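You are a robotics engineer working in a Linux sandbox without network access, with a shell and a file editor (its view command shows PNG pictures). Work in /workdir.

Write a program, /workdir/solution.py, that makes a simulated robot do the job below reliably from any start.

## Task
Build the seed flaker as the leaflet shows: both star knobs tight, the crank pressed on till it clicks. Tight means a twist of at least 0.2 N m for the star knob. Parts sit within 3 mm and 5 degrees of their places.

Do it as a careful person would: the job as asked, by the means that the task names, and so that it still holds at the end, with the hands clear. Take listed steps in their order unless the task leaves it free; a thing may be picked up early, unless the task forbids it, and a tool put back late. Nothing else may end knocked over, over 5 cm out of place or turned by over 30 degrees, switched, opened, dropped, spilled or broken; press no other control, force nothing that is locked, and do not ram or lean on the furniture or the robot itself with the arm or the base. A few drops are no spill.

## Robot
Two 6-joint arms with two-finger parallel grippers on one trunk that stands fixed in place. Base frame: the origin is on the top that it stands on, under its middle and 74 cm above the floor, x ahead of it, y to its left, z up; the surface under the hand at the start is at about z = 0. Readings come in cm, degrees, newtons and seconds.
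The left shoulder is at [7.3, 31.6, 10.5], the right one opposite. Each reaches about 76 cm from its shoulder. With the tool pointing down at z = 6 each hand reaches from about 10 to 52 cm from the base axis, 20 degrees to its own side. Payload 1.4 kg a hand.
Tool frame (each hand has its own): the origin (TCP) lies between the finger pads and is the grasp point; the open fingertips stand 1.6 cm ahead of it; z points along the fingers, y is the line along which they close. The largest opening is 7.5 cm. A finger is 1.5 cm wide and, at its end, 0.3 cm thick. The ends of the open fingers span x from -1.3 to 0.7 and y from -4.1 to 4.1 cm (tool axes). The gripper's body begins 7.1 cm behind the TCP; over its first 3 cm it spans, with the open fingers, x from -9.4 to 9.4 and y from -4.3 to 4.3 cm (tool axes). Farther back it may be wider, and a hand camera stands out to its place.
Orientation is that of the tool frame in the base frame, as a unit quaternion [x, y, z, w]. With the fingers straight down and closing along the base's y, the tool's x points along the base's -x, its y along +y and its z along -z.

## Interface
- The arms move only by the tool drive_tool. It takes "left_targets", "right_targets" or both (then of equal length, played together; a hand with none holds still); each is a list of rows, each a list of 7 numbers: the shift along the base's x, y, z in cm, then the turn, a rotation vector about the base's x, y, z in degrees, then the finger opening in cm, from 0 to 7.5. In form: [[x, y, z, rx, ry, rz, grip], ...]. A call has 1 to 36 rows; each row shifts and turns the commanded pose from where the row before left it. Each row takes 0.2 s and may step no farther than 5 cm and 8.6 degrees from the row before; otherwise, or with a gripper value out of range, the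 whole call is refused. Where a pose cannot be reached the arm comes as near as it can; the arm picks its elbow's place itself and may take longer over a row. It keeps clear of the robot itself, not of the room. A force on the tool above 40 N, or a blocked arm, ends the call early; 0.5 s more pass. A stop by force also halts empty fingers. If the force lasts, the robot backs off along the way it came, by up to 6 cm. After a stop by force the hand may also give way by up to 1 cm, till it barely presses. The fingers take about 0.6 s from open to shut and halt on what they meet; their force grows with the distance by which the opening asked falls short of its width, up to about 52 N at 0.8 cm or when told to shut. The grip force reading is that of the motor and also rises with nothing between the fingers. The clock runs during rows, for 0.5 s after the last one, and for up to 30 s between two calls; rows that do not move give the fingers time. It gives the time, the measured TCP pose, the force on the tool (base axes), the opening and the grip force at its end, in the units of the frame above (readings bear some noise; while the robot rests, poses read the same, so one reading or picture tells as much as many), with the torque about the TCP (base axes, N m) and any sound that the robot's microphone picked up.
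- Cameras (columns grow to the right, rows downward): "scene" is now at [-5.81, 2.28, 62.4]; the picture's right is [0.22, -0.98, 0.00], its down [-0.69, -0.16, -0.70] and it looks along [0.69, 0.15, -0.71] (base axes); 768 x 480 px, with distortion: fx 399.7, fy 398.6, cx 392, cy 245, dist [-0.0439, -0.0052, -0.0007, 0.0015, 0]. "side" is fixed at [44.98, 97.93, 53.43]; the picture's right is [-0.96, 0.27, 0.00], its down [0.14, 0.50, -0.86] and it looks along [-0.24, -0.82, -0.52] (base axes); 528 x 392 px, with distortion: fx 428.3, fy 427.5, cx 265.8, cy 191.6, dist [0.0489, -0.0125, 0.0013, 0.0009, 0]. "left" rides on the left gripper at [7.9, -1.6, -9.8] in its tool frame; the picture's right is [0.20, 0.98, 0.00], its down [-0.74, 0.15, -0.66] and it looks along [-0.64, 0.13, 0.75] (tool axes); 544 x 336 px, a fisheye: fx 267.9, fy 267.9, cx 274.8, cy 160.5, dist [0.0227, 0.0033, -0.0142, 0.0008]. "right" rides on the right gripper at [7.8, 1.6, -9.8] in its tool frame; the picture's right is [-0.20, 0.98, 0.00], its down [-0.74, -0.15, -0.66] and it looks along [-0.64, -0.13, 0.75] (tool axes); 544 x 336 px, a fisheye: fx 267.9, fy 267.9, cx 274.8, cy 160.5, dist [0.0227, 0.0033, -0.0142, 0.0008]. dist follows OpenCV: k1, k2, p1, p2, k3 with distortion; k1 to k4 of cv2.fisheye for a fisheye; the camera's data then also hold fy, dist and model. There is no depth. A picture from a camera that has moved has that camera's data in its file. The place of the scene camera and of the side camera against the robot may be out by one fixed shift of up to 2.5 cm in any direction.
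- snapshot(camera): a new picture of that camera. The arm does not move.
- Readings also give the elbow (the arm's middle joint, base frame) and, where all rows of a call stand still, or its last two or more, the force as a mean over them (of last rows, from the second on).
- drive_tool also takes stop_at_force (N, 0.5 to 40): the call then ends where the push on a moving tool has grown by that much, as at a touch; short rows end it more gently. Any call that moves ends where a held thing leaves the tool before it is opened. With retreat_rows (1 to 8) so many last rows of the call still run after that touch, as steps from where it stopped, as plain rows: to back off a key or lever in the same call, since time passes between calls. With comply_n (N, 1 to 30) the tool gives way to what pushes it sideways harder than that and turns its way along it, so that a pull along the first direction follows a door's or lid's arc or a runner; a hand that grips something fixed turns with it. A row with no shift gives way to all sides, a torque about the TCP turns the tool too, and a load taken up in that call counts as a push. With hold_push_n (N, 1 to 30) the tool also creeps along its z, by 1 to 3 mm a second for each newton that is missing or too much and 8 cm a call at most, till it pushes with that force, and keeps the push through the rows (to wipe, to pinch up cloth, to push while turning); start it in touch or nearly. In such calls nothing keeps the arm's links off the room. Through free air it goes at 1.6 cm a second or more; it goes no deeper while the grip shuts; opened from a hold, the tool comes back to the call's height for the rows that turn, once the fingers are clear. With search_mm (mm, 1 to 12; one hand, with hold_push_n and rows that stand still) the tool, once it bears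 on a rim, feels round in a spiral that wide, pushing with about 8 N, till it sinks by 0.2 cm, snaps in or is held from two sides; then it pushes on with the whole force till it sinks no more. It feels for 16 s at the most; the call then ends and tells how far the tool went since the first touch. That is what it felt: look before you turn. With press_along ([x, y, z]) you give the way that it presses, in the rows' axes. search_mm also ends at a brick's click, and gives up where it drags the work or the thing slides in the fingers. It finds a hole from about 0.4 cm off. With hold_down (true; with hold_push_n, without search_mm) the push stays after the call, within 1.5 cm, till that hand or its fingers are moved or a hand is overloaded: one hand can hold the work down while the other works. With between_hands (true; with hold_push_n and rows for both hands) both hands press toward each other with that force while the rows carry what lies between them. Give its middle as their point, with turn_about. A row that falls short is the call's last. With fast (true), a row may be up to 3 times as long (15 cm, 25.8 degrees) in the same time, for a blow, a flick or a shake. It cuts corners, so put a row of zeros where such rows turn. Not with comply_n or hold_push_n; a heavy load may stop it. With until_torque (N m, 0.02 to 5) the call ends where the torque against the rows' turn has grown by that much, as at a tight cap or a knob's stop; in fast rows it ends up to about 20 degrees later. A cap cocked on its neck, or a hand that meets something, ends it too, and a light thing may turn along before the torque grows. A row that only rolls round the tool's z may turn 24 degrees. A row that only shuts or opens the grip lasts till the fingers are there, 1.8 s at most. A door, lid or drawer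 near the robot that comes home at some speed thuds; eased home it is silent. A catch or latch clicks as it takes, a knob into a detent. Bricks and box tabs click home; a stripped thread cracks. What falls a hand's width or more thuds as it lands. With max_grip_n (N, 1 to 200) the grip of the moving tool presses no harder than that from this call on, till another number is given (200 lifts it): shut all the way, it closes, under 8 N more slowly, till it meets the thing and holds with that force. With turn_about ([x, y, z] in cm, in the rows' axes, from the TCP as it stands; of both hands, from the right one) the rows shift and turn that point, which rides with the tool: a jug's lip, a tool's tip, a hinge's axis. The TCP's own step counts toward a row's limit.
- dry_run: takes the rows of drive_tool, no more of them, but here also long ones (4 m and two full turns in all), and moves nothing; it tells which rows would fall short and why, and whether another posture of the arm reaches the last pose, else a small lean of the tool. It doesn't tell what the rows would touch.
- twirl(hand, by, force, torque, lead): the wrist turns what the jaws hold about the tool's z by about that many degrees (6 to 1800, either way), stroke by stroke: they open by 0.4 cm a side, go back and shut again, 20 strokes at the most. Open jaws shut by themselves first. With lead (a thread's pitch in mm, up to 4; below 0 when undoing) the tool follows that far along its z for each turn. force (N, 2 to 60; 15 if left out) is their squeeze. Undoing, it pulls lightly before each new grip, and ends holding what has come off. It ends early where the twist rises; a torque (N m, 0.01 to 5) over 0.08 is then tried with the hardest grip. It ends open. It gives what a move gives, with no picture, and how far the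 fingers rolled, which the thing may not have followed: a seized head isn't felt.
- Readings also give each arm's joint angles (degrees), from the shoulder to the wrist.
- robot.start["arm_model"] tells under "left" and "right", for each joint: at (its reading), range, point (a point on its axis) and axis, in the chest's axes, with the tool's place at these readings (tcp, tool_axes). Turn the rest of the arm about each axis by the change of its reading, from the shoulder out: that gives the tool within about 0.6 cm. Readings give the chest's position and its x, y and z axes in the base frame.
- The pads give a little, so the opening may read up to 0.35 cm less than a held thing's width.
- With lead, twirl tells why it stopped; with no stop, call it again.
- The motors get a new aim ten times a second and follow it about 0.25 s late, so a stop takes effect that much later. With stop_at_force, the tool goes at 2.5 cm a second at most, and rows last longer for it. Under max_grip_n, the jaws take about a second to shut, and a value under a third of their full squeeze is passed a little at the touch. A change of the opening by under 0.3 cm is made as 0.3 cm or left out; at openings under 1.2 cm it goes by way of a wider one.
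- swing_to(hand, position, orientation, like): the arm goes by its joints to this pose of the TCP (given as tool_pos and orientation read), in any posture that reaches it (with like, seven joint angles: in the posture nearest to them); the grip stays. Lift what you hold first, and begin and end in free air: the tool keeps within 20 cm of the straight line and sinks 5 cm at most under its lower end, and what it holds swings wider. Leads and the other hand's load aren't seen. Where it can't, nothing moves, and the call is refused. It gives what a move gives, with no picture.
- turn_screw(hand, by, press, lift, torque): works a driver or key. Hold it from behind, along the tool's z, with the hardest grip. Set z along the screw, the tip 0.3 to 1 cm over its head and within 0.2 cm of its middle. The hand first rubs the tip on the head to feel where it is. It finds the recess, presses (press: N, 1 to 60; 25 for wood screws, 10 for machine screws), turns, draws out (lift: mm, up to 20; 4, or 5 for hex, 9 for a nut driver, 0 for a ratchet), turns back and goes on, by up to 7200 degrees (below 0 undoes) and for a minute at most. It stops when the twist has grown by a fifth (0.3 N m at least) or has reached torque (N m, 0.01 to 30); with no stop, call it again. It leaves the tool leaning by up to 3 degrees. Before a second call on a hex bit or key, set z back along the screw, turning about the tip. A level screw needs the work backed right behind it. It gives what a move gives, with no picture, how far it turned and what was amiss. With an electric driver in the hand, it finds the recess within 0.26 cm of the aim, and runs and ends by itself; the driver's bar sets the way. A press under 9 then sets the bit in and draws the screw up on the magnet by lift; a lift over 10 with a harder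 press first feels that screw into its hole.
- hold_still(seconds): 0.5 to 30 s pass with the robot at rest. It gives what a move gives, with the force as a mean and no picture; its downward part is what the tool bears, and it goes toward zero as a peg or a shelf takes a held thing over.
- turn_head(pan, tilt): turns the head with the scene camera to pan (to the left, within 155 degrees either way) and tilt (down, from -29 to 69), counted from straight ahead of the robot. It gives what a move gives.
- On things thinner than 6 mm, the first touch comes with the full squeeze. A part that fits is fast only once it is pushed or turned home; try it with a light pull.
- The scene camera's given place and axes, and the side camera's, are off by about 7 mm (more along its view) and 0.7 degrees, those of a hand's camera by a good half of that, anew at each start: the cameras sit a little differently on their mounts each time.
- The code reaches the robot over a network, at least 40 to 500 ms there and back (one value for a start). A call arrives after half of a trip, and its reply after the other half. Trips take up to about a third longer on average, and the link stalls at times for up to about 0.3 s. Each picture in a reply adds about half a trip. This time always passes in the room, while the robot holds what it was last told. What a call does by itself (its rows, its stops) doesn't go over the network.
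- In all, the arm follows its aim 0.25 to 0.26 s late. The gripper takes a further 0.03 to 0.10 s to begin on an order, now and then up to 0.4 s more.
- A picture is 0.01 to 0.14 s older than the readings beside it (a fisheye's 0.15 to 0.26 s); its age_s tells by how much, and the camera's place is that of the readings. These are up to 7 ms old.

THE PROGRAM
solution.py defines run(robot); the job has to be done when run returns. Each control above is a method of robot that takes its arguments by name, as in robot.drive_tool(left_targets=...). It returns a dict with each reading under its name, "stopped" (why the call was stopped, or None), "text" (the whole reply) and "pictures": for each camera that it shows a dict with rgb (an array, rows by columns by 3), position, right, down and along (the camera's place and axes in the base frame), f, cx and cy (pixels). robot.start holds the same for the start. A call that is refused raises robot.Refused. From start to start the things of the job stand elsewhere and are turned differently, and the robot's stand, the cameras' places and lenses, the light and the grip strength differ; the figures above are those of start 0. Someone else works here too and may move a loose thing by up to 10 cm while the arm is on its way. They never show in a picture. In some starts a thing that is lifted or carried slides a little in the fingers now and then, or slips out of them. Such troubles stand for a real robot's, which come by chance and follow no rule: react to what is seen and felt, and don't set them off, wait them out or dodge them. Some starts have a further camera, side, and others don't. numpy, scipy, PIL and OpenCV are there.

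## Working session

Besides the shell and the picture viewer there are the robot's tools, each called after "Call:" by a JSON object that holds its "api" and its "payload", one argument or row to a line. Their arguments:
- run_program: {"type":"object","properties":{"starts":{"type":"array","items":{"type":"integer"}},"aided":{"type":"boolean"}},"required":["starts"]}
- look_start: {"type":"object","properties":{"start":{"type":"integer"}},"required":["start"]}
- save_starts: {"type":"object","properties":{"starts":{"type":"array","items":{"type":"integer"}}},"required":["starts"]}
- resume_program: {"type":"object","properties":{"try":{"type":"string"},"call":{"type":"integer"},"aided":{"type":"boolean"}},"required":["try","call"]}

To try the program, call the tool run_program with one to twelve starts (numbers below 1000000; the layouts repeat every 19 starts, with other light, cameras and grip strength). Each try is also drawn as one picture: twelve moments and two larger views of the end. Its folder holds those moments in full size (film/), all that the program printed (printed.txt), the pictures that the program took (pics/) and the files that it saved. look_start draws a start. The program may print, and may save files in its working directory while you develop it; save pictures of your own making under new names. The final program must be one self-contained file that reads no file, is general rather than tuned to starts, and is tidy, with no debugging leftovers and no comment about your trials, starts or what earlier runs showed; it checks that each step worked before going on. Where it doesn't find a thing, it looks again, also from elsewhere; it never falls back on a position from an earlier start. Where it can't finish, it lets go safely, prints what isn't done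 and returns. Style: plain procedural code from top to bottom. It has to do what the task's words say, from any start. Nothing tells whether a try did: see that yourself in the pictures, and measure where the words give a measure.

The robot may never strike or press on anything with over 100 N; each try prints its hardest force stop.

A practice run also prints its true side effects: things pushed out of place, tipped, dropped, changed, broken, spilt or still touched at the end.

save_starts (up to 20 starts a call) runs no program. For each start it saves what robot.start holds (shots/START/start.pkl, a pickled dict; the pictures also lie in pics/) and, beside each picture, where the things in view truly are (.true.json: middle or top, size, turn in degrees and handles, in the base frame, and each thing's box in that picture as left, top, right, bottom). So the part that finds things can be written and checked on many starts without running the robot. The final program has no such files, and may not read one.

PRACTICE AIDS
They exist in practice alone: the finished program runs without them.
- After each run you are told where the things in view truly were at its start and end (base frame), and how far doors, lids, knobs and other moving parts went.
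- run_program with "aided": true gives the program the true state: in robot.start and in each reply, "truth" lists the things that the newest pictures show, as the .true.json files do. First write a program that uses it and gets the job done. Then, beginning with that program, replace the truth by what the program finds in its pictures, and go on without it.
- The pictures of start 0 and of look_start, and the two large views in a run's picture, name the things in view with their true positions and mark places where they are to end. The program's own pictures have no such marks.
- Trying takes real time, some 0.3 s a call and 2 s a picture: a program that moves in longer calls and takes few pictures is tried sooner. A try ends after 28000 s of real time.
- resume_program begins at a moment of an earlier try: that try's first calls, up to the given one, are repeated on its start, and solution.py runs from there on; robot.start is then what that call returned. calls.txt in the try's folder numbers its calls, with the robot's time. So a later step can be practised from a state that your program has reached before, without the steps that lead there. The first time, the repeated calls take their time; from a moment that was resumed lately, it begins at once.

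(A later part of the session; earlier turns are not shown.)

```bash
cd /workdir; cat src/80_handling.py
```

```text
# ---------------------------------------------------------------------------------------- handling

def glance(hand, names):
    picture = take(hand)
    track_fingers(picture)
    return track_all(picture, names)


def is_held(hand):
    """Whether the part is still between the fingers; if it has slid or swung there, its new pose is taken in."""
    arm, name = WORLD.arms[hand], WORLD.arms[hand].holds
    before = relative(name, hand)
    if hangs_by_stud(hand) and arm.grasp.width > 1:
        before = frame(UP - apply(before, 12.7 * UP)) @ before
        arm.grasp = altered(arm.grasp, T=inv(before), width=arm.width)
    if has_slipped(hand):
        return False
    picture, tries = take(hand), []
    for swing, slide, spin in product(range(-90, 91, 15), (1, 2.5), (0, -15, 15) if hangs_by_stud(hand) else [0]):
        T = at(z=1) @ turned(y=swing) @ at(z=-1) @ before @ at(yaw=spin)
        set_node(name, hand, T, play_in(hand) * (slide, 1, slide, 1, 1, 1), pose(hand) @ at(z=1))
        merit, fit = evidence(picture, name)
        if fit is not None and fit.good:
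            tries.append((merit - abs(swing) / 200 - 0.1 * slide, relative(picture.eye, hand) @ fit.T))
    T = max(tries, key=lambda option: option[0], default=(0, before))[1]
    set_node(name, hand, T, play_in(hand), pose(hand) @ at(z=1))
    track(picture, name)
    change = twist_of(inv(arm.grasp.T @ at(z=1)) @ relative(hand, name) @ at(z=1))
    log("in hand", name, change, len(tries))
    if norm(change / (0.7, 0.7, 0.7, 12, 12, 12)) > 1:
        arm.grasp = altered(arm.grasp, T=relative(hand, name), final=arm.grasp.final and kind_of(name) != "knob")
    return bool(tries) or arm.width > 0.25


def move_to(hand, tool):
    """Settles the tool at a pose, by a planned way unless it is close by."""
    goal = reach(hand, tool)
    if sweep(hand, WORLD.arms[hand].q, goal) < 2.5:
        settle(hand, goal)
    else:
        travel(hand, goal, exact=True)


def go_straight(hand, tool, step=0.8):
    """Moves the tool along a line and eases it in; tells why it stopped, or None."""
    path = [WORLD.arms[hand].q] + straight(hand, pose(hand), tool, step)
    return play(hand, path[1:-1] + [path[-1] + (path[-2] - path[-1]) * share for share in (0.5, 0.2, 0.06, 0, 0)])


def pick(hand, name, grasp):
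    """Closes the hand on a part that lies on the top or is held out by the other hand."""
    arm, tool, passed = WORLD.arms[hand], pose(name) @ grasp.T, WORLD.arms[other(hand)].holds == name
    arm.grip = min(7.5, grasp.width + grasp.spare + 1.5 * (not passed))
    height = apply(pose(name), shape_of(name)["points"])[:, 2].max() - tool[2, 3] + 2.8
    before = frame(-4 * tool[:3, 2]) if passed else retreat(tool, height)
    for _ in range(4):
        move_to(hand, before @ pose(name) @ grasp.T)
        seen = [glance(camera, [name])[name] for camera in (HANDS if passed else [hand])]
        if not any(seen) and not passed:
            lose(name, "isn't where it was")
        error = twist_of(inv(before @ pose(name) @ grasp.T) @ pose(hand))
        log("over", name, error)
        if norm(error / (0.4, 0.2, 0.4, 3, 3, 2)) < (0.6 if passed or grasp.spare < 1 else 1):
            break
    arm.grip = min(7.5, grasp.width + grasp.spare)
    must(go_straight(hand, pose(name) @ grasp.T), f"reaching for the {name}")
    error = twist_of(inv(pose(name) @ grasp.T) @ pose(hand))
    width = set_grip(hand, 0) if norm(error[:3]) < 1.1 else 0
    log("at", name, error, width)
    if not max(grasp.width - 0.6, 0.1) < width < grasp.width + 0.4:
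        raise Trouble(f"the fingers didn't close well on the {name}")
    pads = pose(hand) @ at(z=1)
    hand_over(name, hand)
    loosen(name, (0.1, 0.3, 0.1, 2, 1.5, 2.5), pads)
    across = adjoint(inv(grasp.T @ at(z=1)))
    learn(name, hand, inv(grasp.T), across.T @ np.diag([0, 150, 0, 2, 0, 2.0]) @ across)
    arm.holds, arm.grasp = name, grasp


def lift(hand, name, grasp):
    pick(hand, name, grasp)
    must(shift(hand, (5.5 if kind_of(name) == "side" else 3.2) * UP), f"lifting the {name}")


def pass_on(giver, name, grasp, meeting):
    """Holds the part out, and lets the other hand take it over."""
    arm = WORLD.arms[giver]
    park(other(giver))
    travel(giver, reach(giver, meeting @ arm.grasp.T))
    held = arm.grasp
    if not is_held(giver) or arm.grasp is not held:
        raise Trouble(f"the {name} has slipped")
    pick(other(giver), name, grasp)
    arm.holds, arm.lag = None, TRAILING
    set_grip(giver, arm.width + min(arm.grasp.spare, 1) + 0.15)
    must(shift(giver, -4.5 * pose(giver)[:3, 2], 0.7), f"leaving the {name}")
    park(giver)
    if not is_held(other(giver)):
        raise Trouble(f"the {name} has slipped out")


def release(hand, parent):
    """Notes that the hand's part now rests on the top or, with the foot as parent, in its place."""
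    arm = WORLD.arms[hand]
    hand_over(arm.holds, parent)
    if parent:
        WORLD.begun[arm.holds] = hand, arm.seat
    arm.holds, arm.lag = None, TRAILING


def let_go(hand, parent, spare):
    arm, name = WORLD.arms[hand], WORLD.arms[hand].holds
    set_grip(hand, arm.width + spare + 0.15)
    release(hand, parent)
    loosen(name, (0.08, 0.08, 0.1, 1, 1, 1))
    path = straight(hand, pose(hand), retreat(pose(hand), 3.2) @ pose(hand), 0.7)
    must(play(hand, path), f"leaving the {name}")


def lose(name, how):
    WORLD.found.discard(name)
    WORLD.begun.pop(name, None)
    raise Trouble(f"the {name} {how}")


def set_down(hand, name, spot):
    """Stands the part on the top at that pose."""
    move_to(hand, at(z=1.5) @ spot @ inv(relative(name, hand)))
    glance(hand, [name])
    move_to(hand, at(z=0.8) @ spot @ inv(relative(name, hand)))
    must(go_straight(hand, at(z=-0.4) @ spot @ inv(relative(name, hand))), f"setting down the {name}")
    log("set down", name, twist_of(inv(spot) @ pose(name)))
    rest = laid_flat(pose(name), spot)
    let_go(hand, None, min(1.5, WORLD.arms[hand].grasp.spare))
    set_resting(name, rest, RESTING + SLIDING * 0.25)


def free_spots(name, rest):
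    """Groups of poses in which the part could rest so on the top or in a tray, those between the arms first."""
    shape, others = shape_of(name), [(shape_of(part), pose(part)) for part in WORLD.found - {name}]
    taken = np.array([rack[:2] for rack in WORLD.racks] + [(0, 0)] + [arm.points[0, :2] for arm in WORLD.arms.values()])
    room = np.r_[[4.5] * len(WORLD.racks), 8, 10, 10]

    def is_free(spot):
        points = apply(spot, shape["points"])
        floors = floor_under(points[:, None] + corners((-1, 1), (-1, 1), [0]))
        return (np.ptp(floors) == 0 and (norm(points[:, None, :2] - taken, axis=2) > room).all()
                and all(gap(shape, spot, *part) > 2.5 for part in others))

    for point in sorted(corners(np.arange(12, 44, 2.5), np.arange(-30, 50, 2.5), [0]),
                        key=lambda point: norm(point[:2] - (22, 0))):
        height = floor_under(point[None])[0]
        spots = list(filter(is_free, (at(*point[:2], height, yaw) @ rest for yaw in range(0, 360, 45))))
        if spots:
            yield spots


def put_aside(hand):
    """Sets what the hand holds down on a free spot."""
    name, grasp = WORLD.arms[hand].holds, WORLD.arms[hand].grasp
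    for rest in shape_of(name)["rests"]:
        for spots in islice(free_spots(name, rest), 40):
            for _, _, i in carries(name, None, [[spot, at(z=3) @ spot] for spot in spots], [hand], [grasp]):
                return set_down(hand, name, spots[i])
    raise Trouble(f"there is no spot for the {name}")


def take_up(name, goals, known):
    """Lifts the part or one of its like; where no hand can do so usefully, moves it to a better spot."""
    if name not in WORLD.found:
        look_for(name)
    twins = [part for part in sorted(WORLD.found - set(WORLD.seats)) if kind_of(part) == kind_of(name)]
    for twin in sorted(twins,
                       key=lambda part: norm(middle_of(part) - middle_of("foot")) - 99 * (pose(part)[2, 2] > 0.9)):
        exchange(name, twin)
        for hand, grasp in lifts(name, pose(name), goals, known):
            return lift(hand, name, grasp)
        exchange(name, twin)
    rest = max(shape_of(name)["rests"], key=lambda rest: rest[2, :3] @ pose(name)[2, :3])
    for grasps in (GRASPS[kind_of(name)], rescues(kind_of(name))):
        grasps = list({id(grasp): grasp for _, grasp, _
                       in carries(name, pose(name), [[pose(name)]], grasps=grasps)}.values())
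        for spots in islice(free_spots(name, rest), 16 * bool(grasps)):
            for hand, grasp, i in carries(name, pose(name), [[spot, at(z=3) @ spot] for spot in spots], grasps=grasps):
                if (name, spots[i].tobytes()) not in known:
                    known[name, spots[i].tobytes()] = any(lifts(name, spots[i], goals, known))
                if known[name, spots[i].tobytes()]:
                    lift(hand, name, grasp)
                    return set_down(hand, name, spots[i])
    lose(name, "lies where no hand can take it")


def fetch(name):
    """Gets the part into a hand that can bring it to a seat; gives that hand and the seat."""
    goals, known = seat_goals(name), {}
    for _ in range(8):
        hand = next((hand for hand in HANDS if WORLD.arms[hand].holds == name), None)
        if hand is None:
            take_up(name, goals, known)
            continue
        grasp = WORLD.arms[hand].grasp
        for _, _, i in carries(name, None, goals, [hand], [grasp] * grasp.final):
            return hand, PLACES[name].seats[i]
        way = not grasp.final and pass_for(name, hand, grasp, goals, known)
        if way:
            pass_on(hand, name, *way)
        else:
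            put_aside(hand)
    raise Trouble(f"no hand can bring the {name} to its place")


def watch(hand, name, seat, aside):
    """Moves the other hand to where its camera sees the held part and its place."""
    spot, observer = PLACES[name], other(hand)
    hold = inv(relative(name, hand))
    stages = [motors_for(hand, outward(name, out) @ seat_pose(name, seat) @ hold)
              for out in (spot.short, spot.entry + 1.5)]
    mouth = apply(outward(name, spot.entry) @ seat_pose(name, seat), spot.feelers)
    groups = []
    for part in [name] + spot.holders:
        points = apply(pose(part), outline(shape_of(part), 30 * UP)[:, :3])
        groups.append(points[np.argsort(norm(points[:, None] - mouth, axis=2).min(1))[:80:2]])
    _, bodies, balls = robot_screens(observer)
    covers = bodies + part_screens(), balls
    around = surroundings(observer, other_at=[WORLD.arms[hand].q] + stages)
    q = viewpoint(observer, groups, around, aside, (22, 37), None, covers, 200)
    if q is None:
        q = viewpoint(observer, groups, around, aside, (15, 46), None, covers, 500)
    if q is not None and norm(q - WORLD.arms[observer].q) > 1:
        WORLD.arms[observer].grip = 7.5
        travel(observer, q)
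    aside.append(pose(observer + " eye")[:3, 3])


def site_parts(name):
    return {"foot", *PLACES[name].holders, name} | ({"side 1", "side 2", "top"} & set(WORLD.seats))


def entry_stroke(hand, name, seat):
    """The motor angles at which the held part just meets its place, and their change per cm of going in.

    Downward, the shoulder or the elbow does it alone, so that the other joints stay as they are.
    """
    spot, hold = PLACES[name], inv(relative(name, hand))
    target = outward(name, spot.entry) @ seat_pose(name, seat)
    q = reach(hand, target @ hold)
    if not spot.way[2]:
        return q, q - reach(hand, outward(name, 1) @ target @ hold)
    _, points, axes = chain(WORLD.arms[hand], q + WORLD.arms[hand].errors[:6])
    speeds = np.cross(axes, apply(target, spot.feelers.mean(0)) - points)[:4] * RAD
    inward = speeds @ outward(name, -1)[:3, 3]
    joint = np.argmax(np.abs(inward) / norm(speeds, axis=1) + 0.1 * np.abs(inward))
    return q, np.eye(6)[joint] / inward[joint]


def offsets(hand, name, seat, q):
    """How far the feelers would be out of the seat at these motor angles, and how far aside."""
    spot, back = PLACES[name], inv(pose("foot"))
    errors = (apply(back @ true_tool(hand, q) @ relative(name, hand), spot.feelers)
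              - apply(back @ seat_pose(name, seat), spot.feelers))
    out = errors @ spot.way
    return out.mean(), errors - out[:, None] * spot.way


def line_up(hand, name, seat):
    """Settles just before the place until one stroke would take the part in; gives that stroke.

    The joints that pitch and those that swing settle anew only while their share of the error is too large.
    """
    spot, arm, moving = PLACES[name], WORLD.arms[hand], np.ones(6)
    for attempt in range(9):
        q, stroke = entry_stroke(hand, name, seat)
        settle(hand, q - stroke * spot.hover, moving=moving, in_free_air=False,
               back=BACK_OFF if spot.way[2] else -stroke - np.sign(stroke))
        if attempt == 0:
            for camera in HANDS:
                glance(camera, site_parts(name))
            q, stroke = entry_stroke(hand, name, seat)
        out = offsets(hand, name, seat, arm.q)[0] - spot.entry
        entry = arm.q + stroke * out
        errors = [np.abs(offsets(hand, name, seat, np.where(group, entry, q))[1]).max()
                  for group in (1, PITCH, 1 - PITCH)]
        log("line", name, "%.2f" % out, offsets(hand, name, seat, entry)[1].mean(0) * 10, np.multiply(errors, 10), moving)
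        limit = spot.slack * (0.9 + 0.08 * attempt)
        if errors[0] < limit or out > spot.hover + 0.9:
            break
        bad = np.array(errors[1:]) >= min(0.75 * limit, max(errors[1:]))
        moving = np.where(PITCH, bad[0] or out < 0.08, bad[1]) | (not spot.way[2])
    return stroke * (out + 0.7) * (errors[0] < 0.25)


def come_near(hand, name, seat):
    """Settles in free air before the place; a part that goes in level comes level, and a little high."""
    if PLACES[name].way[2]:
        above = outward(name, PLACES[name].entry + 1.5) @ seat_pose(name, seat)
        return move_to(hand, above @ inv(relative(name, hand)))
    q, stroke = entry_stroke(hand, name, at(z=1.3) @ seat)
    travel(hand, q - stroke * 3.2)
    settle(hand, q - stroke, back=-stroke - np.sign(stroke))


def enter(hand, name, seat):
    """Brings the held part to its place and starts it in; where it meets the rim, tries a little aside."""
    spot, arm = PLACES[name], WORLD.arms[hand]
    come_near(hand, name, seat)
    seen, grasp = glance(hand, site_parts(name)), arm.grasp
    if not seen[name] and not (is_held(hand) and arm.grasp is grasp):
        raise Trouble(f"the {name} has slipped")
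    if seen["foot"] is False and not any(seen[part] for part in set(WORLD.seats) & set(seen)):
        lose("foot", "isn't where it was")
    aside = [] if spot.way[2] else [pose(hand + " eye")[:3, 3], (outward(name, 30) @ seat_pose(name, seat))[:3, 3]]
    for attempt in range(10):
        spiral = heading(137.5 * (attempt - 2) + 50 * WORLD.mishaps) * 0.06 * np.sqrt(max(attempt - 1, 0))
        watch(hand, name, seat, aside)
        glance(other(hand), site_parts(name))
        if attempt == 0:
            watch(hand, name, seat, aside)
        lag = arm.lag
        stroke = line_up(hand, name, frame(spiral[:2] @ np.eye(3)[spot.way == 0]) @ seat)
        start = arm.planned.copy()
        must(play(hand, [start + stroke * share for share in (0.2, 0.4, 0.6, 0.8, 1, 1)]), f"putting in the {name}")
        log("entered", name, "%.2f" % (spot.entry - offsets(hand, name, seat, arm.q)[0]), offsets(hand, name, seat, arm.q)[1].mean(0) * 10)
        if stroke.any() and spot.entry - offsets(hand, name, seat, arm.q)[0] > spot.bite:
            return
        glance(other(hand), site_parts(name))
        arm.lag = lag
        must(shift(hand, outward(name, 1.2)[:3, 3]), f"drawing back the {name}")
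        come_near(hand, name, seat)
        loosen(name, (0.04, 0.04, 0.04, 0.5, 0.5, 0.5))
        loosen(hand, 1.5 * PLAY)
    raise Trouble(f"the {name} doesn't go in")


def push_home(name, seat):
    """Pushes a part that was let go along its way in, with the shut fingers of the hand that does it best."""
    goal = outward(name, -0.8) @ seat_pose(name, seat)
    for hand, push, _ in carries(name, None, [[seat_pose(name, seat), outward(name, 2.5) @ pose(name)]],
                                 grasps=pushes(name)):
        set_grip(hand, 0)
        move_to(hand, outward(name, 1.5) @ pose(name) @ push.T)
        glance(hand, site_parts(name))
        move_to(hand, outward(name, 1.2) @ pose(name) @ push.T)
        must(go_straight(hand, goal @ push.T, 0.35), f"pushing in the {name}")
        log("pushed", hand, twist_of(inv(seat_pose(name, seat) @ push.T) @ pose(hand)))
        return must(shift(hand, outward(name, 3)[:3, 3] + UP), f"leaving the {name}")


def stands_out(hand, name, seat):
    """How far a part that was let go in its seat is seen to stand out of it."""
    def suppose(out):
        set_node(name, "foot", inv(pose("foot")) @ outward(name, out) @ seat_pose(name, seat),
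                 (0.05, 0.05, 0.05, 0.3, 0.3, 0.5))
        return out

    suppose(0)
    loosen("foot", SLIDING * 0.03)
    seen = [glance(camera, site_parts(name))[name] for camera in HANDS]
    places = [pose(camera + " eye")[:3, 3] for camera in HANDS]
    while not any(seen) and len(seen) < 4:
        picture = go_and_look(hand, [apply(pose(name), shape_of(name)["edges"][::3, :3])], places, (16, 28))
        seen.append(picture and track_all(picture, site_parts(name))[name])
        places.append(pose(hand + " eye")[:3, 3])
    log("seated", name, seen, twist_of(inv(seat_pose(name, seat)) @ pose(name)), twist_of(inv(seat) @ relative(name, "foot")))
    if False in seen and not any(seen):
        picture = take(hand)
        merits = {suppose(out): evidence(picture, name)[0] for out in np.arange(0, PLACES[name].entry, 0.2)}
        if merits[suppose(max(merits, key=merits.get))] <= 0:
            lose(name, "has left its place")
    return (pose(name) - seat_pose(name, seat))[:3, 3] @ outward(name, 1)[:3, 3]


def check_seat(hand, name, seat):
    """Makes sure that a part sits home."""
    for attempt in range(3):
        if attempt:
            push_home(name, seat)
        if stands_out(hand, name, seat) < 0.22 + 0.04 * attempt:
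            WORLD.seats[name] = seat
            return
    del WORLD.begun[name]
    raise Trouble(f"the {name} doesn't sit right")


def put(hand, name, seat):
    """Puts the held part into its seat and lets go."""
    spot, arm = PLACES[name], WORLD.arms[hand]
    enter(hand, name, seat)
    for beyond in (0.4, 1.0):
        goal = outward(name, spot.short or -beyond) @ seat_pose(name, seat) @ inv(relative(name, hand))
        must(go_straight(hand, goal, 0.5), f"putting in the {name}")
        if offsets(hand, name, seat, arm.q)[0] > 1.6 * spot.short + 0.2:
            loosen(name, (0.1, 0.1, 0.2, 1, 1, 1))
            for camera in HANDS:
                glance(camera, site_parts(name))
        log("home", name, "%.2f" % offsets(hand, name, seat, arm.q)[0], offsets(hand, name, seat, arm.q)[1].mean(0) * 10)
        if offsets(hand, name, seat, arm.q)[0] < 1.6 * spot.short + 0.2:
            return let_go(hand, "foot", spot.spare)
    raise Trouble(f"the {name} sticks on its way in")
```

```bash
cd /workdir; cat src/50_motion.py; cat t22.py; ls runs/050_start62 runs/047_start62 | head -60
```

```text
# ------------------------------------------------------------------------------------------ moving
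# Goals are motor angles. The joints trail their aims by an amount that is learnt on the way, and
# they stop at the same place only when they come in the same way: that is what settle is for.

BACK_OFF = np.array([1.8, -1.8, -1.8, 1.8, 1.8, 1.8])
EASING = (1, 1, 0.5, 0.25, 0.12, 0.06, 0.025, 0, 0)
FRICTION = np.array([0.25, 0.5, 0.35, 0.35, 0.35, 0.25])
MOST_LAG = np.array([1.6, 1.6, 1.6, 3.5, 3.5, 3.5])
STIFFNESS = np.array([1.4, 1.4, 1.4, 0.175, 0.175, 0.175])
WEIGHTS = {"foot": 10, "side": 1.2, "long": 3.8, "short": 3.7, "block": 0.5, "panel": 0.3, "top": 0.8, "knob": 0.1,
           "crank": 0.8, "drawer": 1.2, "hopper": 1.3, "lid": 0.3}
PITCH = np.array([0, 1, 1, 1, 0, 0])
MAST = np.array([[0, 0, z, 2.5 if z else 6] for z in range(0, 60, 4)], float)


def other(hand):
    return HANDS[hand == "left"]


def must(stopped, doing):
    if stopped:
        raise Trouble(f"an arm was stopped while {doing}: {stopped}")


def rows_to(arm, aims):
    rows = []
    for aim in aims:
        step = np.concatenate([aim[:3, 3] - arm.aim[:3, 3], turn_of(aim[:3, :3] @ arm.aim[:3, :3].T)])
        count = int(max(norm(step[:3]) / 4.9, norm(step[3:]) / 8.5)) + 1
        rows += [[float(x) for x in step / count] + [float(arm.grip)]] * count
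        arm.aim = aim
    return rows


def drive(hand, aims, **options):
    """Sends the tool through these aims, a row each; tells why it stopped, or None."""
    arm = WORLD.arms[hand]
    rows = rows_to(arm, aims)
    for first in range(0, len(rows), 36):
        reply = note(WORLD.robot.drive_tool(**{hand + "_targets": rows[first:first + 36]}, **options))
        stopped = reply["stopped"] or next((key for key in reply if "out of reach" in key), None)
        if stopped:
            arm.aim, arm.planned = read_tool(reply, hand), arm.q
            WORLD.adrift |= set(HANDS) - {hand} if reply["stopped"] else {hand}
            return stopped
    return None


def yielding(arm, q, force, point):
    """By how much the soft joints give way to a force (N) on a point of the tool."""
    T, points, axes = chain(arm, q + arm.errors[:6])
    return np.cross(axes, apply(T, point) - points) @ force / 100 / STIFFNESS


def has_slipped(hand):
    """Whether the fingers' opening no longer suits the grasp."""
    arm = WORLD.arms[hand]
    return abs(arm.width - arm.grasp.width) > max(0.6, 0.3 * arm.grasp.width) or arm.width < 0.05


def play(hand, path, push=np.zeros(3), point=UP, **options):
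    """Runs through these motor angles, bearing the load and pushing with a force at a point of the tool.

    A joint that turns against the way in which it settles is given its friction's worth more.
    """
    arm, aims, load = WORLD.arms[hand], [], load_of(hand)
    weight, middle = (WEIGHTS[kind_of(arm.holds)], apply(load[1], load[0]["middle"])) if load else (0, UP)
    for q in path:
        arm.course = np.where(np.abs(q - arm.planned) > 0.02, np.sign(q - arm.planned) + np.sign(BACK_OFF), arm.course)
        arm.planned = q
        extra = yielding(arm, q, weight * UP, middle) + yielding(arm, q, push, point) + arm.course * FRICTION
        aims.append(chain(arm, q - arm.lag + extra)[0])
    return drive(hand, aims, **options) or (load and has_slipped(hand) and f"the {arm.holds} has slipped")


def set_grip(hand, width):
    arm = WORLD.arms[hand]
    arm.grip = float(np.clip(width, 0, 7.5))
    drive(hand, [arm.aim])
    return arm.width


def surroundings(hand, skip=(), other_at=None):
    """What that hand has to keep clear of: the parts, and the other arm as it stands or at given angles."""
    skip = set(skip) | {WORLD.arms[hand].holds}
    bodies = [(shape_of(name), pose(name), 0) for name in sorted(WORLD.found - skip)] + list(WORLD.unknown.values())
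    balls = [MAST]
    for q in [WORLD.arms[other(hand)].q] if other_at is None else other_at:
        bodies += [(shape, T, 1.0)
                   for shape, T in gripper_bodies(true_tool(other(hand), q), WORLD.arms[other(hand)].width)]
        balls.append(link_balls(other(hand), q))
    middles = np.array([apply(T, shape["middle"]) for shape, T, _ in bodies]).reshape(-1, 3)
    return bodies, middles, np.array([shape["radius"] for shape, _, _ in bodies]), np.vstack(balls)


def room_at(points):
    """How far points are from what stands round the trays: leaflet, jars, wall, wall shelf and cloth."""
    rear = max([tray.T[0, 3] + tray.half[0] for tray in WORLD.trays], default=55)
    right = min([tray.T[1, 3] - tray.half[1] for tray in WORLD.trays], default=-25)
    x, y, z = (points - (rear, right, 0)).T
    return np.min([1 + 0.45 * z - x, 7 - x, y + 26, np.maximum(x + 42, 50 - z), np.maximum(y + 6, z - 6)], axis=0)


def clearances(hand, q, around, width=None, load=None):
    """How far the arm and its load (shape, pose in the tool) are from the floor, the room, the robot and each body."""
    bodies, middles, radii, balls = around
    tool, links = true_tool(hand, q), link_balls(hand, q)
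    own = gripper_bodies(tool, WORLD.arms[hand].width if width is None else width)
    own += [(load[0], tool @ load[1])] if load else []
    fixed = [((links[5:, 2] - links[5:, 3]).min(), (room_at(links[5:, :3]) - links[5:, 3]).min(),
              (norm(links[:, None, :3] - balls[:, :3], axis=2) - links[:, 3:] - balls[:, 3]).min() + 1.5)]
    rooms, near = np.full(len(bodies), FAR), np.vstack([balls, links[:4]])
    for i in np.nonzero((norm(links[5:, None, :3] - middles, axis=2) - links[5:, 3:] - radii).min(0) < FAR)[0]:
        shape, T, _ = bodies[i]
        rooms[i] = min(FAR, (distance_to(shape, apply(inv(T), links[5:, :3])) - links[5:, 3]).min() + 1)
    for shape, T in own:
        points = apply(T, shape["points"])
        fixed.append(((points[:, 2] - floor_under(points) * (3 if load else 1)).min(), room_at(points).min(),
                      (distance_to(shape, apply(inv(T), near[:, :3])) - near[:, 3]).min() + 1))
        for i in np.nonzero(distance_to(shape, apply(inv(T), middles)) - radii < rooms)[0]:
            rooms[i] = min(rooms[i], gap(shape, T, *bodies[i][:2]) - bodies[i][2])
    return np.r_[np.minimum(np.min(fixed, axis=0), FAR), rooms]


def clearance(*arguments, **options):
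    return clearances(*arguments, **options).min()


def load_of(hand):
    name = WORLD.arms[hand].holds
    return name and (shape_of(name), relative(name, hand))


def sweep(hand, a, b):
    """About how far any point of the hand or its load goes from a to b."""
    arm = WORLD.arms[hand]
    A, B = chain(arm, a)[0], chain(arm, b)[0]
    return norm(A[:3, 3] - B[:3, 3]) + 0.2 * norm(turn_of(inv(A) @ B)) + 0.03 * norm(a - b)


def route(hand, goal, around):
    """Motor angles to go through on a clear way to goal, and how much room that way leaves.

    The way is found on a road map whose roads are checked as needed.
    """
    start, load, dice = WORLD.arms[hand].q, load_of(hand), WORLD.dice
    stops, checked = [start, goal], set()
    rooms = [clearances(hand, q, around, load=load) for q in stops]

    def passable(i, j, need):
        length, done = sweep(hand, stops[i], stops[j]) + 1e-6, min(max(rooms[i].min() - 0.5, 0.7), 3)
        while done < length:
            room = clearances(hand, stops[i] + (stops[j] - stops[i]) * done / length, around, load=load)
            ease_off = 0.12 * (need - 1) * np.array([[done], [length - done]]) - 0.3 / need
            if (room < np.minimum(need, (np.array([rooms[i], rooms[j]]) + ease_off).min(0))).any():
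                return False
            done += max(0.8, room.min())
        return True

    for extra, need in ((0, 3), (24, 3), (60, 3), (60, 2.4), (60, 1.9), (90, 1.4), (150, 1.0)):
        for i in range(extra):
            end = i % 4 // 2
            if i % 2:
                q = start + (goal - start) * np.clip(dice.uniform(-0.5, 1.5), 0, 1)
                q = q + dice.uniform(0.2, 1.3) * dice.normal((0, -14, -14, 5, 0, 0), (12, 12, 14, 14, 6, 12))
            else:
                x, y, up, back = dice.uniform((-14, -14, 0, 0), (14, 14, 10, 8)) * ((i % 3 > 0,) * 2 + (1, i % 5 < 2))
                q = motors_for(hand, at(x, y, up) @ true_tool(hand, stops[end]) @ at(z=-back))
            room = clearances(hand, q, around, load=load) if joint_margin(hand, q) > 2 else np.full(1, -9)
            if (room > (need if i % 2 else np.minimum(need, rooms[end] - 0.1))).all():
                stops.append(q)
                rooms.append(room)
        costs = norm((np.array(stops)[:, None] - np.array(stops)) * (1, 1, 1, 0.7, 0.7, 0.5), axis=2) + 5
        distant = costs > np.sort(costs)[:, min(14, len(stops) - 1), None]
        costs[2:, 2:][(distant & distant.T)[2:, 2:]] = 0
        while True:
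            before, way = dijkstra(costs, indices=1, return_predecessors=True)[1], [0]
            if before[0] < 0:
                break
            while way[-1] != 1:
                way.append(before[way[-1]])
            roads = sorted((sorted(road, key=lambda i: rooms[i].min()) for road in zip(way, way[1:])),
                           key=lambda road: rooms[road[0]].min())
            for road in map(tuple, roads):
                if road not in checked and not passable(*road, need):
                    costs[road] = costs[road[::-1]] = 0
                    break
                checked.add(road)
            else:
                return [stops[i] for i in way], need
    raise Trouble(f"the {hand} arm finds no clear way")


def paced(hand, stops, room):
    """Rows along the stops that start and end gently, and go the slower the less room there is."""
    arm, path, pace = WORLD.arms[hand], [], np.array([3.5, 7.8]) * room / 3
    for a, b in zip(stops, stops[1:]):
        poses = [chain(arm, a + (b - a) * s)[0] for s in np.linspace(0, 1, 5)]
        steps = np.array([twist_of(inv(A) @ B) for A, B in zip(poses, poses[1:])])
        count = int(4 * (norm(steps.reshape(-1, 2, 3), axis=2) / pace).max()) + 1
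        shares = np.r_[0.4, np.arange(count) + 1, count + 0.6, count + 0.8] / (count + 0.8)
        path += [a + (b - a) * s for s in shares]
    return path


def travel(hand, goal, exact=False):
    """Goes to these motor angles by a clear way; exact settles there."""
    end = goal + BACK_OFF if exact else goal
    together, alone = (clearance(hand, end, surroundings(hand, WORLD.found, other_at), load=load_of(hand))
                       for other_at in (None, []))
    if together < alone - 1 and WORLD.arms[other(hand)].holds is None:
        park(other(hand))
    path = paced(hand, *route(hand, end, surroundings(hand)))
    if exact:
        settle(hand, goal, path)
    else:
        must(play(hand, path + [goal] * (1 + 2 * (hand in WORLD.adrift))), "on its way")
        check_arrival(hand, goal)


def correct_aim(arm, miss):
    """The robot's own aim drifts, and is unsure after a call was cut short; a miss in free air tells by how much."""
    there, meant = chain(arm, arm.planned + miss)[0], chain(arm, arm.planned)[0]
    arm.aim = frame((arm.aim + there - meant)[:3, 3], (there @ inv(meant) @ arm.aim)[:3, :3])


def check_arrival(hand, goal):
    """Whether the arm has come as near to its goal as it usually does."""
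    arm = WORLD.arms[hand]
    miss = sweep(hand, arm.q, goal)
    log("arrived %.1f" % miss)
    if miss > 4:
        raise Trouble(f"the {hand} arm has met something on its way")
    if miss > 1.1 or hand in WORLD.adrift:
        WORLD.adrift.discard(hand)
        correct_aim(arm, arm.q - goal)
        return False
    return True


def settle(hand, goal, lead_in=(), moving=np.ones(6), back=BACK_OFF, in_free_air=True):
    """Comes to rest at these motor angles, always from the same side, and learns how far the joints trail."""
    arm = WORLD.arms[hand]
    goal = np.where(moving, goal, arm.planned)
    must(play(hand, list(lead_in) + [goal + back * moving * share for share in EASING[bool(len(lead_in)):]]),
         "on its way")
    miss = (arm.q - goal) * moving * (not lead_in or check_arrival(hand, goal))
    arm.lag = np.clip(arm.lag + miss - np.clip(miss * 0.55, -0.13, 0.13), TRAILING - MOST_LAG, TRAILING + MOST_LAG)
    if in_free_air and (np.abs(arm.lag - TRAILING) > MOST_LAG / 2).any():
        log("drift", arm.lag - TRAILING)
        correct_aim(arm, arm.lag - TRAILING)
        arm.lag = TRAILING


def reach(hand, tool):
    """The motor angles for a tool pose, or for one close to it at the joints' limits."""
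    q, limits = motors_for(hand, tool), WORLD.arms[hand].limits
    if joint_margin(hand, q) < -LEAST_ELBOW * 0.7:
        raise Trouble(f"the {hand} arm can't reach")
    return np.clip(q, limits[:, 0] + 0.5, limits[:, 1] - 0.5)


def straight(hand, A, B, step=1.0):
    """Motor angles along the straight line from one tool pose to another."""
    change = twist_of(inv(A) @ B)
    count = int(max(norm(change[:3]) / step, norm(change[3:]) / 4)) + 1
    return [reach(hand, between(A, B, (i + 1) / count)) for i in range(count)]


def shift(hand, by, step=1.0):
    """Moves the tool straight by so much; tells why it stopped, or None."""
    path = straight(hand, pose(hand), frame(by) @ pose(hand), step)
    return play(hand, path + path[-1:])


def park(hand):
    """Swings the arm to its own side, out of the cameras' way."""
    azimuth, out, height = (112, 42, 17) if hand == "left" else (-20, 22, 20)
    point = WORLD.arms[hand].points[0] * (1, 1, 0) + heading(azimuth) * out + height * UP
    travel(hand, motors_for(hand, tool_at(point, azimuth, 25)))
import pickle,sys,numpy as np,flaker as F,time
np.set_printoptions(precision=2,suppress=True,linewidth=170)
n,st=pickle.load(open(sys.argv[1],'rb'));vars(F.WORLD).update(st);W=F.WORLD
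name=sys.argv[2];hand=sys.argv[3];W.found.add(name)
print(F.twist_of(F.pose(name)),W.arms[hand].points[0],[(t.T[:2,3],t.half) for t in W.trays])
ar=F.surroundings(hand,[name],[]);names=sorted(W.found-{name})
for g in F.GRASPS[F.kind_of(name)]:
    t=F.pose(name)@g.T;q=F.motors_for(hand,t);c=F.clearances(hand,q,ar,g.width+g.spare)
    print(q.round(),F.motors_for(hand,F.at(z=5)@t)[2].round(),'%.2f'%F.ease(hand,[t,F.at(z=5)@t]),c[:3],names[c[3:].argmin()],c[3:].min().round(2))
print([(h,g.cost,i) for h,g,i in F.carries(name,F.pose(name),F.seat_goals(name))])
g=F.GRASPS[F.kind_of(name)][int(sys.argv[4])] if len(sys.argv)>4 else None
if g:
    q=F.motors_for(hand,F.pose(name)@g.T);L=F.link_balls(hand,q)[5:];print(np.c_[L,F.room_at(L[:,:3])-L[:,3]])
    for s,T in F.gripper_bodies(F.true_tool(hand,q),3):
        P=F.apply(T,s['points']);print(P[F.room_at(P).argmin()],F.room_at(P).min())
runs/047_start62:
calls.txt
ck_True.pkl
ck_side_1.pkl
ck_side_2.pkl
ck_slide_foot.pkl
ck_survey.pkl
ck_t112.pkl
film
film.png
log.txt
pics
printed.txt
rec.pkl
solution.py
st

runs/050_start62:
calls.txt
ck_end.pkl
ck_found.pkl
film
film.png
log.txt
pics
printed.txt
rec.pkl
solution.py
st
```

```bash
cd /workdir; cat src/60_looking.py; cat runs/050_start62/printed.txt | tail -20; cat runs/050_start62/log.txt | tail -30 | cut -c1-200
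```

```text
# ----------------------------------------------------------------------------------------- looking

def viewpoint(hand, targets, around, aside=(), distances=(20, 34), facing=None, covers=None, tries=120):
    """Motor angles from which the hand's camera sees most of each group of target points.

    Views that differ from those out of the places in aside are preferred, and those straight against facing.
    """
    arm = WORLD.arms[hand]
    lens = arm.lens
    middle, mount = np.mean([points.mean(0) for points in targets], axis=0), relative(hand + " eye", hand)
    bodies, balls = covers or (part_screens(), NOTHING[1])
    views = []
    for i in range(tries * 6):
        turn, down, pitch, roll = WORLD.dice.uniform((-85, 12, -22, -20), (85, 70, 3, 20))
        camera = at(*middle, bearing(middle - arm.points[0]) + turn) @ turned(y=90 + down) @ turned(z=90 + roll)
        distance, pan = WORLD.dice.uniform(*distances), WORLD.dice.uniform(-18, 18)
        camera = camera @ at(z=-distance) @ turned(x=pitch) @ turned(y=pan)
        q = arm.q if i == 0 else motors_for(hand, camera @ inv(mount))
        if joint_margin(hand, q) < 3:
            continue
        tool = true_tool(hand, q)
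        camera = tool @ mount
        fingers = [(shape, T, 0.3) for shape, T in gripper_bodies(tool, 7.5)[:2]]
        shares = [(in_view(lens, to_pixels(lens, apply(inv(camera), points)) * 1.1 - (27, 14))
                   & unhidden(points, camera[:3, 3], (bodies + fingers, balls))).mean() for points in targets]
        ray = (middle - camera[:3, 3]) / norm(middle - camera[:3, 3])
        novelty = min([norm(np.cross(ray, middle - eye)) / norm(middle - eye) for eye in aside], default=1)
        merit = np.prod(np.add(shares, 0.02)) ** (1 / len(shares))
        merit *= (0.25 + novelty) / np.sqrt(norm(middle - camera[:3, 3]))
        merit *= 1 if facing is None else (1 - ray @ facing) ** 6
        views += [(merit * (1.25 if i == 0 else 1), q)] * bool(np.sort(shares)[-2:].min() > 0.1)
        if len(views) >= tries:
            break
    for _, q in sorted(views, key=lambda view: -view[0]):
        if clearance(hand, q, around, 7.5) > 2.5:
            return q
    return None


def free_hand_near(point):
    return min(HANDS, key=lambda hand: norm(WORLD.arms[hand].points[0] - point) + 99 * bool(WORLD.arms[hand].holds))


def go_and_look(hand, targets, aside=(), distances=(20, 34), facing=None):
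    """A picture of the target points from a good place, or None if there is none."""
    q = viewpoint(hand, targets, surroundings(hand), aside, distances, facing)
    if q is None:
        return None
    WORLD.arms[hand].grip = 7.5
    travel(hand, q)
    return take(hand)


def area_points(middle, half):
    return corners(*(np.linspace(m + 2 - h, m + h - 2, 7) for m, h in zip(middle, half)), (1, 4))


def blind_box(middle, half, height):
    """A body that keeps the arms out of a box in which parts may stand unseen."""
    shape = new_shape()
    add_solid(shape, corners(*((-h, h) for h in half), (0, height)), None)
    return finished(shape), at(*middle), 0


def bench():
    """The middle and the half sides of the area that the trays span, with a strip in front of them."""
    low = np.min([tray.T[:2, 3] - tray.half for tray in WORLD.trays], axis=0) - (7, 1)
    high = np.max([tray.T[:2, 3] + tray.half for tray in WORLD.trays], axis=0) + 1
    return (low + high) / 2, (high - low) / 2


def tray_places():
    return np.vstack([apply(tray.T, grid((0, 0), tray.half - 1.5)) for tray in WORLD.trays])


def survey():
    """Finds the trays and all parts, and learns the errors of the arms and of their cameras on the way."""
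    for hand in HANDS:
        park(hand)
    WORLD.found = set()
    for pan, tilt in ((20, 54), (28, 48), (10, 50)):
        note(WORLD.robot.turn_head(pan=pan, tilt=tilt))
        scene = take("scene")
        WORLD.trays = find_trays(scene)
        if len(WORLD.trays) == 2 and search([scene], "foot", grid(*bench())):
            break
    else:
        raise Trouble("the foot and the two trays are not in sight")
    for name in PARTS[1:]:
        if kind_of(name) not in ("side", "long", "short", "panel", "crank"):
            search([scene], name, tray_places())
    WORLD.unknown = {hand: blind_box(tray.T[:2, 3], tray.half, 14.5) for hand, tray in zip(HANDS, WORLD.trays)}
    pictures, votes = [], {name: 0 for name in PARTS}
    for hand, tray in zip(HANDS, WORLD.trays):
        foot, places = apply(pose("foot"), SHAPES["foot"]["edges"][::8, :3]) + 0.1 * UP, []
        for targets in ([[foot]] if hand == "left" else []) + [[area_points(tray.T[:2, 3], tray.half)]] * 3:
            picture = go_and_look(hand, targets, places, (26, 42))
            if picture is not None:
                track_fingers(picture)
                for name, seen in track_all(picture, WORLD.found).items():
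                    votes[name] += {True: 1, False: -1, None: 0}[seen]
                places.append(pose(picture.eye)[:3, 3])
                pictures.append(keep(picture, len(pictures)))
        if hand == "left":
            park(hand)
    WORLD.trays = find_trays(scene) or WORLD.trays
    WORLD.found -= {name for name in PARTS if votes[name] <= 0}
    for lean, name in product((RESTING, LEANING), PARTS):
        if name not in WORLD.found:
            search(pictures + [scene], name, grid(*bench()) if name == "foot" else tray_places(), lean=lean)
    if "foot" not in WORLD.found:
        raise Trouble("the foot is not in sight")
    vote = sum(label_side(picture) for picture in pictures + [scene])
    log("label", vote, votes)
    if vote < 0:
        set_node("foot", None, pose("foot") @ turned(z=180), RESTING + SLIDING * 0.2)
    for name in PARTS:
        if name not in WORLD.found:
            look_for(name, upright=True)
    WORLD.unknown = {}
    for name in ("side 1", "side 2", "short roller"):
        make_sure(name)
    WORLD.racks = [middle_of(name) for name in WORLD.found
                   if kind_of(name) in ("side", "panel", "long", "short", "top")]


def look_for(name, upright=False):
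    """Searches for a part with the hands' cameras: first round where it was last, then all over the top.

    upright is for a part that can't have fallen over.
    """
    shape, (middle, half) = shape_of(name), bench()
    areas = [(middle_of(name)[:2], (13, 13))] if name in WORLD.nodes else []
    areas += [(middle + half * (0, share), half * (1, 0.4)) for share in (-0.66, 0.66, 0)]
    riders = set(WORLD.seats) - {name} if name == "foot" else set()
    before = pose(name) if name in WORLD.nodes else at()
    lying = shape["laid_out"] + shape["rests"][1:] * (not upright)
    ways = [(lying, RESTING), (lying, LEANING)] + [(shape["slants"], LEANING)] * (not upright)

    def look(targets, distances):
        aside = [pose(picture.eye)[:3, 3] for picture in pictures]
        picture = go_and_look(free_hand_near(targets.mean(0)), [targets], aside, distances)
        if picture is not None:
            track_all(picture, WORLD.found - riders - {name})
            pictures.append(keep(picture, len(pictures)))

    def merit_of(places, way):
        WORLD.found -= riders
        merit = search(pictures, name, places, *way)
        WORLD.found |= riders
        log("look for", name, places.mean(0), len(way[0]), merit, merit and twist_of(pose(name)))
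        return merit

    def proves_true():
        """Looks twice more from close by, and takes the way of resting that suits all pictures best."""
        for _ in range(2):
            look(apply(pose(name), shape["points"][::3]), 2 * shape["radius"] + np.array([13, 21]))
        places = grid(middle_of(name)[:2], (2.5, 2.5))
        best = max(ways, key=lambda way: merit_of(places, way) * (1.5 if way[1] is RESTING else 1))
        return merit_of(places, best)

    for middle, half in areas:
        pictures = []
        for tries in ([], ways[:1], ways):
            WORLD.unknown["search"] = blind_box(middle, half, shape["points"][:, 2].max() + 3)
            look(area_points(middle, half), (22, 40))
            del WORLD.unknown["search"]
            if any(merit_of(grid(middle, half), way) and proves_true() for way in tries):
                if name == "foot" and abs(yaw_of(inv(before) @ pose(name))) > 90:
                    set_resting(name, pose(name) @ turned(z=180), RESTING + SLIDING * 0.2)
                if kind_of(name) in TELLTALES:
                    make_sure(name)
                return
    raise Trouble(f"the {name} is nowhere to be seen")


def make_sure(name):
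    """A side's faces look alike, and so do the rollers' ends: looks closely for the grooves or the long shaft."""
    bearer = name if kind_of(name) == "side" else "long roller"
    _, points, _, normal = TELLTALES[kind_of(name)]
    votes, places, trust = dict.fromkeys(product(dict.fromkeys([bearer, name]), (0, 180)), 0), [], 0
    for part, turn in list(votes) * 2:
        T = pose(part) @ turned(z=turn)
        targets, facing = apply(T, points + np.multiply(normal, 0.5)), T[:3, :3] @ normal
        picture = go_and_look(free_hand_near(targets[0]), [targets], places, (15, 28), facing)
        if picture is None:
            continue
        places.append(pose(picture.eye)[:3, 3])
        for part in {bearer, name} & WORLD.found:
            loosen(part, *slip_of(part))
            seen = track(picture, part)
            trust += {True: 2, False: -1, None: 0}[seen]
            for turn in (0, 180) if seen else ():
                votes[part, turn] += stripe_vote(picture, part, pose(part) @ turned(z=turn))
        log("votes", votes)
        if np.diff(sorted(votes.values()))[-1] > 1.2:
            break
    if trust < 0:
        lose(name, "isn't where it seemed to be")
    part, turn = max(votes, key=votes.get)
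    set_resting(part, pose(part) @ turned(z=turn), RESTING + SLIDING * 0.2)
    exchange(part, bearer)
 fetch
    take_up(name, goals, known)
    ~~~~~~~^^^^^^^^^^^^^^^^^^^^
line 2108, in take_up
    return lift(hand, name, grasp)
line 2012, in lift
    pick(hand, name, grasp)
    ~~~~^^^^^^^^^^^^^^^^^^^
line 1991, in pick
    lose(name, "isn't where it was")
    ~~~~^^^^^^^^^^^^^^^^^^^^^^^^^^^^
line 2054, in lose
    raise Trouble(f"the {name} {how}")
flaker.Trouble: the side 1 isn't where it was

9     side 1 wide q0.69 c0.96 s0 a42 
9 look for side 1 [44.14 38.85  0.  ] 5 6.175931264433808 [44.37 39.1   0.41 -0.06  0.13 91.48]
10 drive_tool {'left_targets': 24} t=294 ([37.21, 49.4, 13.84], [-2.5, -2.5, -1.2], 7.51)  
10 arrived 0.5
11 pic left
11     side 1  q0.82 c0.96 s0 a58 
11 votes {('side 1', 0): np.float64(0.7727272727272727), ('side 1', 180): 0}
12 drive_tool {'left_targets': 31} t=302 ([44.15, 31.99, 10.0], [-3.2, -0.1, -0.9], 7.51)  
12 arrived 0.5
13 pic left
13     side 1  q0.78 c0.91 s0 a33 
13 votes {('side 1', 0): np.float64(0.7727272727272727), ('side 1', 180): np.float64(-1.0)}
13 CHECK found
14 pic left
14     side 1  q0.79 c0.91 s0 a33 
14     side 2  q0.66 c0.20 s4 a13 BAD
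14     side 2 wide q0.80 c0.30 s4 a17 
14     top  q0.85 c0.15 s2 a28 
14     block 1  q0.64 c0.62 s1 a17 
14     block 1 wide q0.73 c0.56 s1 a17 
14     block 3  q0.77 c0.70 s1 a35 
14     block 4  q0.64 c0.55 s0 a19 
14     block 4 wide q0.64 c0.55 s0 a19 
15 drive_tool {'left_targets': 35} t=311 ([43.79, 46.12, 15.49], [0.0, -0.5, 0.5], 5.1)  
15 arrived 0.3
16 pic left
16     side 1  q0.22 c0.05 s3 a72 BAD
16     side 1 wide q0.41 c0.66 s11 a69 BAD
16 saw {'side 1': False}
16 CHECK end
```

```bash
cd /workdir; cat runs/050_start62/solution.py | tail -8; ./rs 047_start62/ck_slide_foot.pkl "WORLD.found.discard('side 2');look_for('side 2');r.check('found');print(twist_of(pose('side 2')))"
```

```text
    for h in HANDS: a=WORLD.arms[h];a.aim=read_tool(robot.start,h);a.planned=a.q;WORLD.adrift.add(h)
    loosen('foot',SLIDING*0.4)
    rec=F.recover
    def recover(afresh): r.check("t%d"%r.n);rec(afresh)
    F.recover=recover
    try:
        WORLD.found.discard('side 1');WORLD.arms['left'].grip=7.5;look_for('side 1');r.check('found');track_all(take('left'),WORLD.found);install('side 1')
    except Exception: r.check('end');print(traceback.format_exc().replace('  File "/workdir/flaker.py", ','')[-400:])
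```

Call:
{"api": "resume_program", "payload": {
  "try": "046_start62",
  "call": 62
}}

```text
start 62: the program ran to its end; ended at 325 s after 19 calls; force stops 0; side effects: none; picture: runs/051_start62/film.png
truly, at the start (base frame, cm): flaker foot middle [40.6, 15.4, 1.3], turned -165.0 degrees; flaker side middle [43.4, 45.9, 7.0], turned -88.0 degrees; guard panel middle [40.5, 55.5, 3.4], turned -88.0 degrees; bearing block middle [31.9, 44.0, 1.9], turned -88.0 degrees; bearing block middle [25.9, 43.7, 1.9], turned -88.0 degrees; flaker side middle [43.6, 39.4, 7.0], turned 92.0 degrees; guard panel middle [46.0, 55.7, 3.4], turned -88.0 degrees; bearing block middle [32.1, 38.2, 1.9], turned -88.0 degrees; bearing block middle [26.1, 38.0, 1.9], turned -88.0 degrees; long roller middle [26.5, -4.4, 2.0], turned 0.0 degrees; short roller middle [33.2, -3.0, 2.0], turned 0.0 degrees; flaker top middle [29.1, 54.4, 1.9], turned -88.0 degrees; seed hopper middle [48.3, -21.1, 3.9], turned 158.0 degrees; hopper lid middle [34.8, -22.0, 2.1], turned -90.0 degrees; flake drawer middle [44.4, -11.0, 2.2], turned -90.0 degrees; star knob middle [26.0, -17.5, 1.2], turned -90.0 degrees
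truly, at the end (base frame, cm): flaker foot middle [30.1, 18.1, 1.3], turned -76.0 degrees; flaker side middle [51.4, 53.7, 1.8], turned 2.0 degrees; guard panel middle [40.5, 55.5, 3.4], turned -88.0 degrees; bearing block middle [31.9, 44.0, 1.9], turned -88.0 degrees; bearing block middle [25.9, 43.8, 1.9], turned -88.0 degrees; flaker side middle [43.6, 39.4, 7.0], turned 92.0 degrees; guard panel middle [45.8, 58.5, 3.4], turned -88.0 degrees; bearing block middle [32.1, 38.2, 1.9], turned -88.0 degrees; bearing block middle [26.1, 38.0, 1.9], turned -88.0 degrees; long roller middle [26.5, -4.4, 2.0], turned 0.0 degrees; short roller middle [33.2, -3.0, 2.0], turned 0.0 degrees; flaker top middle [29.1, 54.4, 1.9], turned -88.0 degrees; seed hopper middle [48.3, -21.1, 3.9], turned 158.0 degrees; hopper lid middle [34.8, -22.0, 2.1], turned -90.0 degrees; flake drawer middle [44.4, -11.0, 2.2], turned -90.0 degrees; star knob middle [26.0, -17.5, 1.2], turned -90.0 degrees
[ 51.88  46.76   1.76 -78.04 -58.4  -62.15]
```

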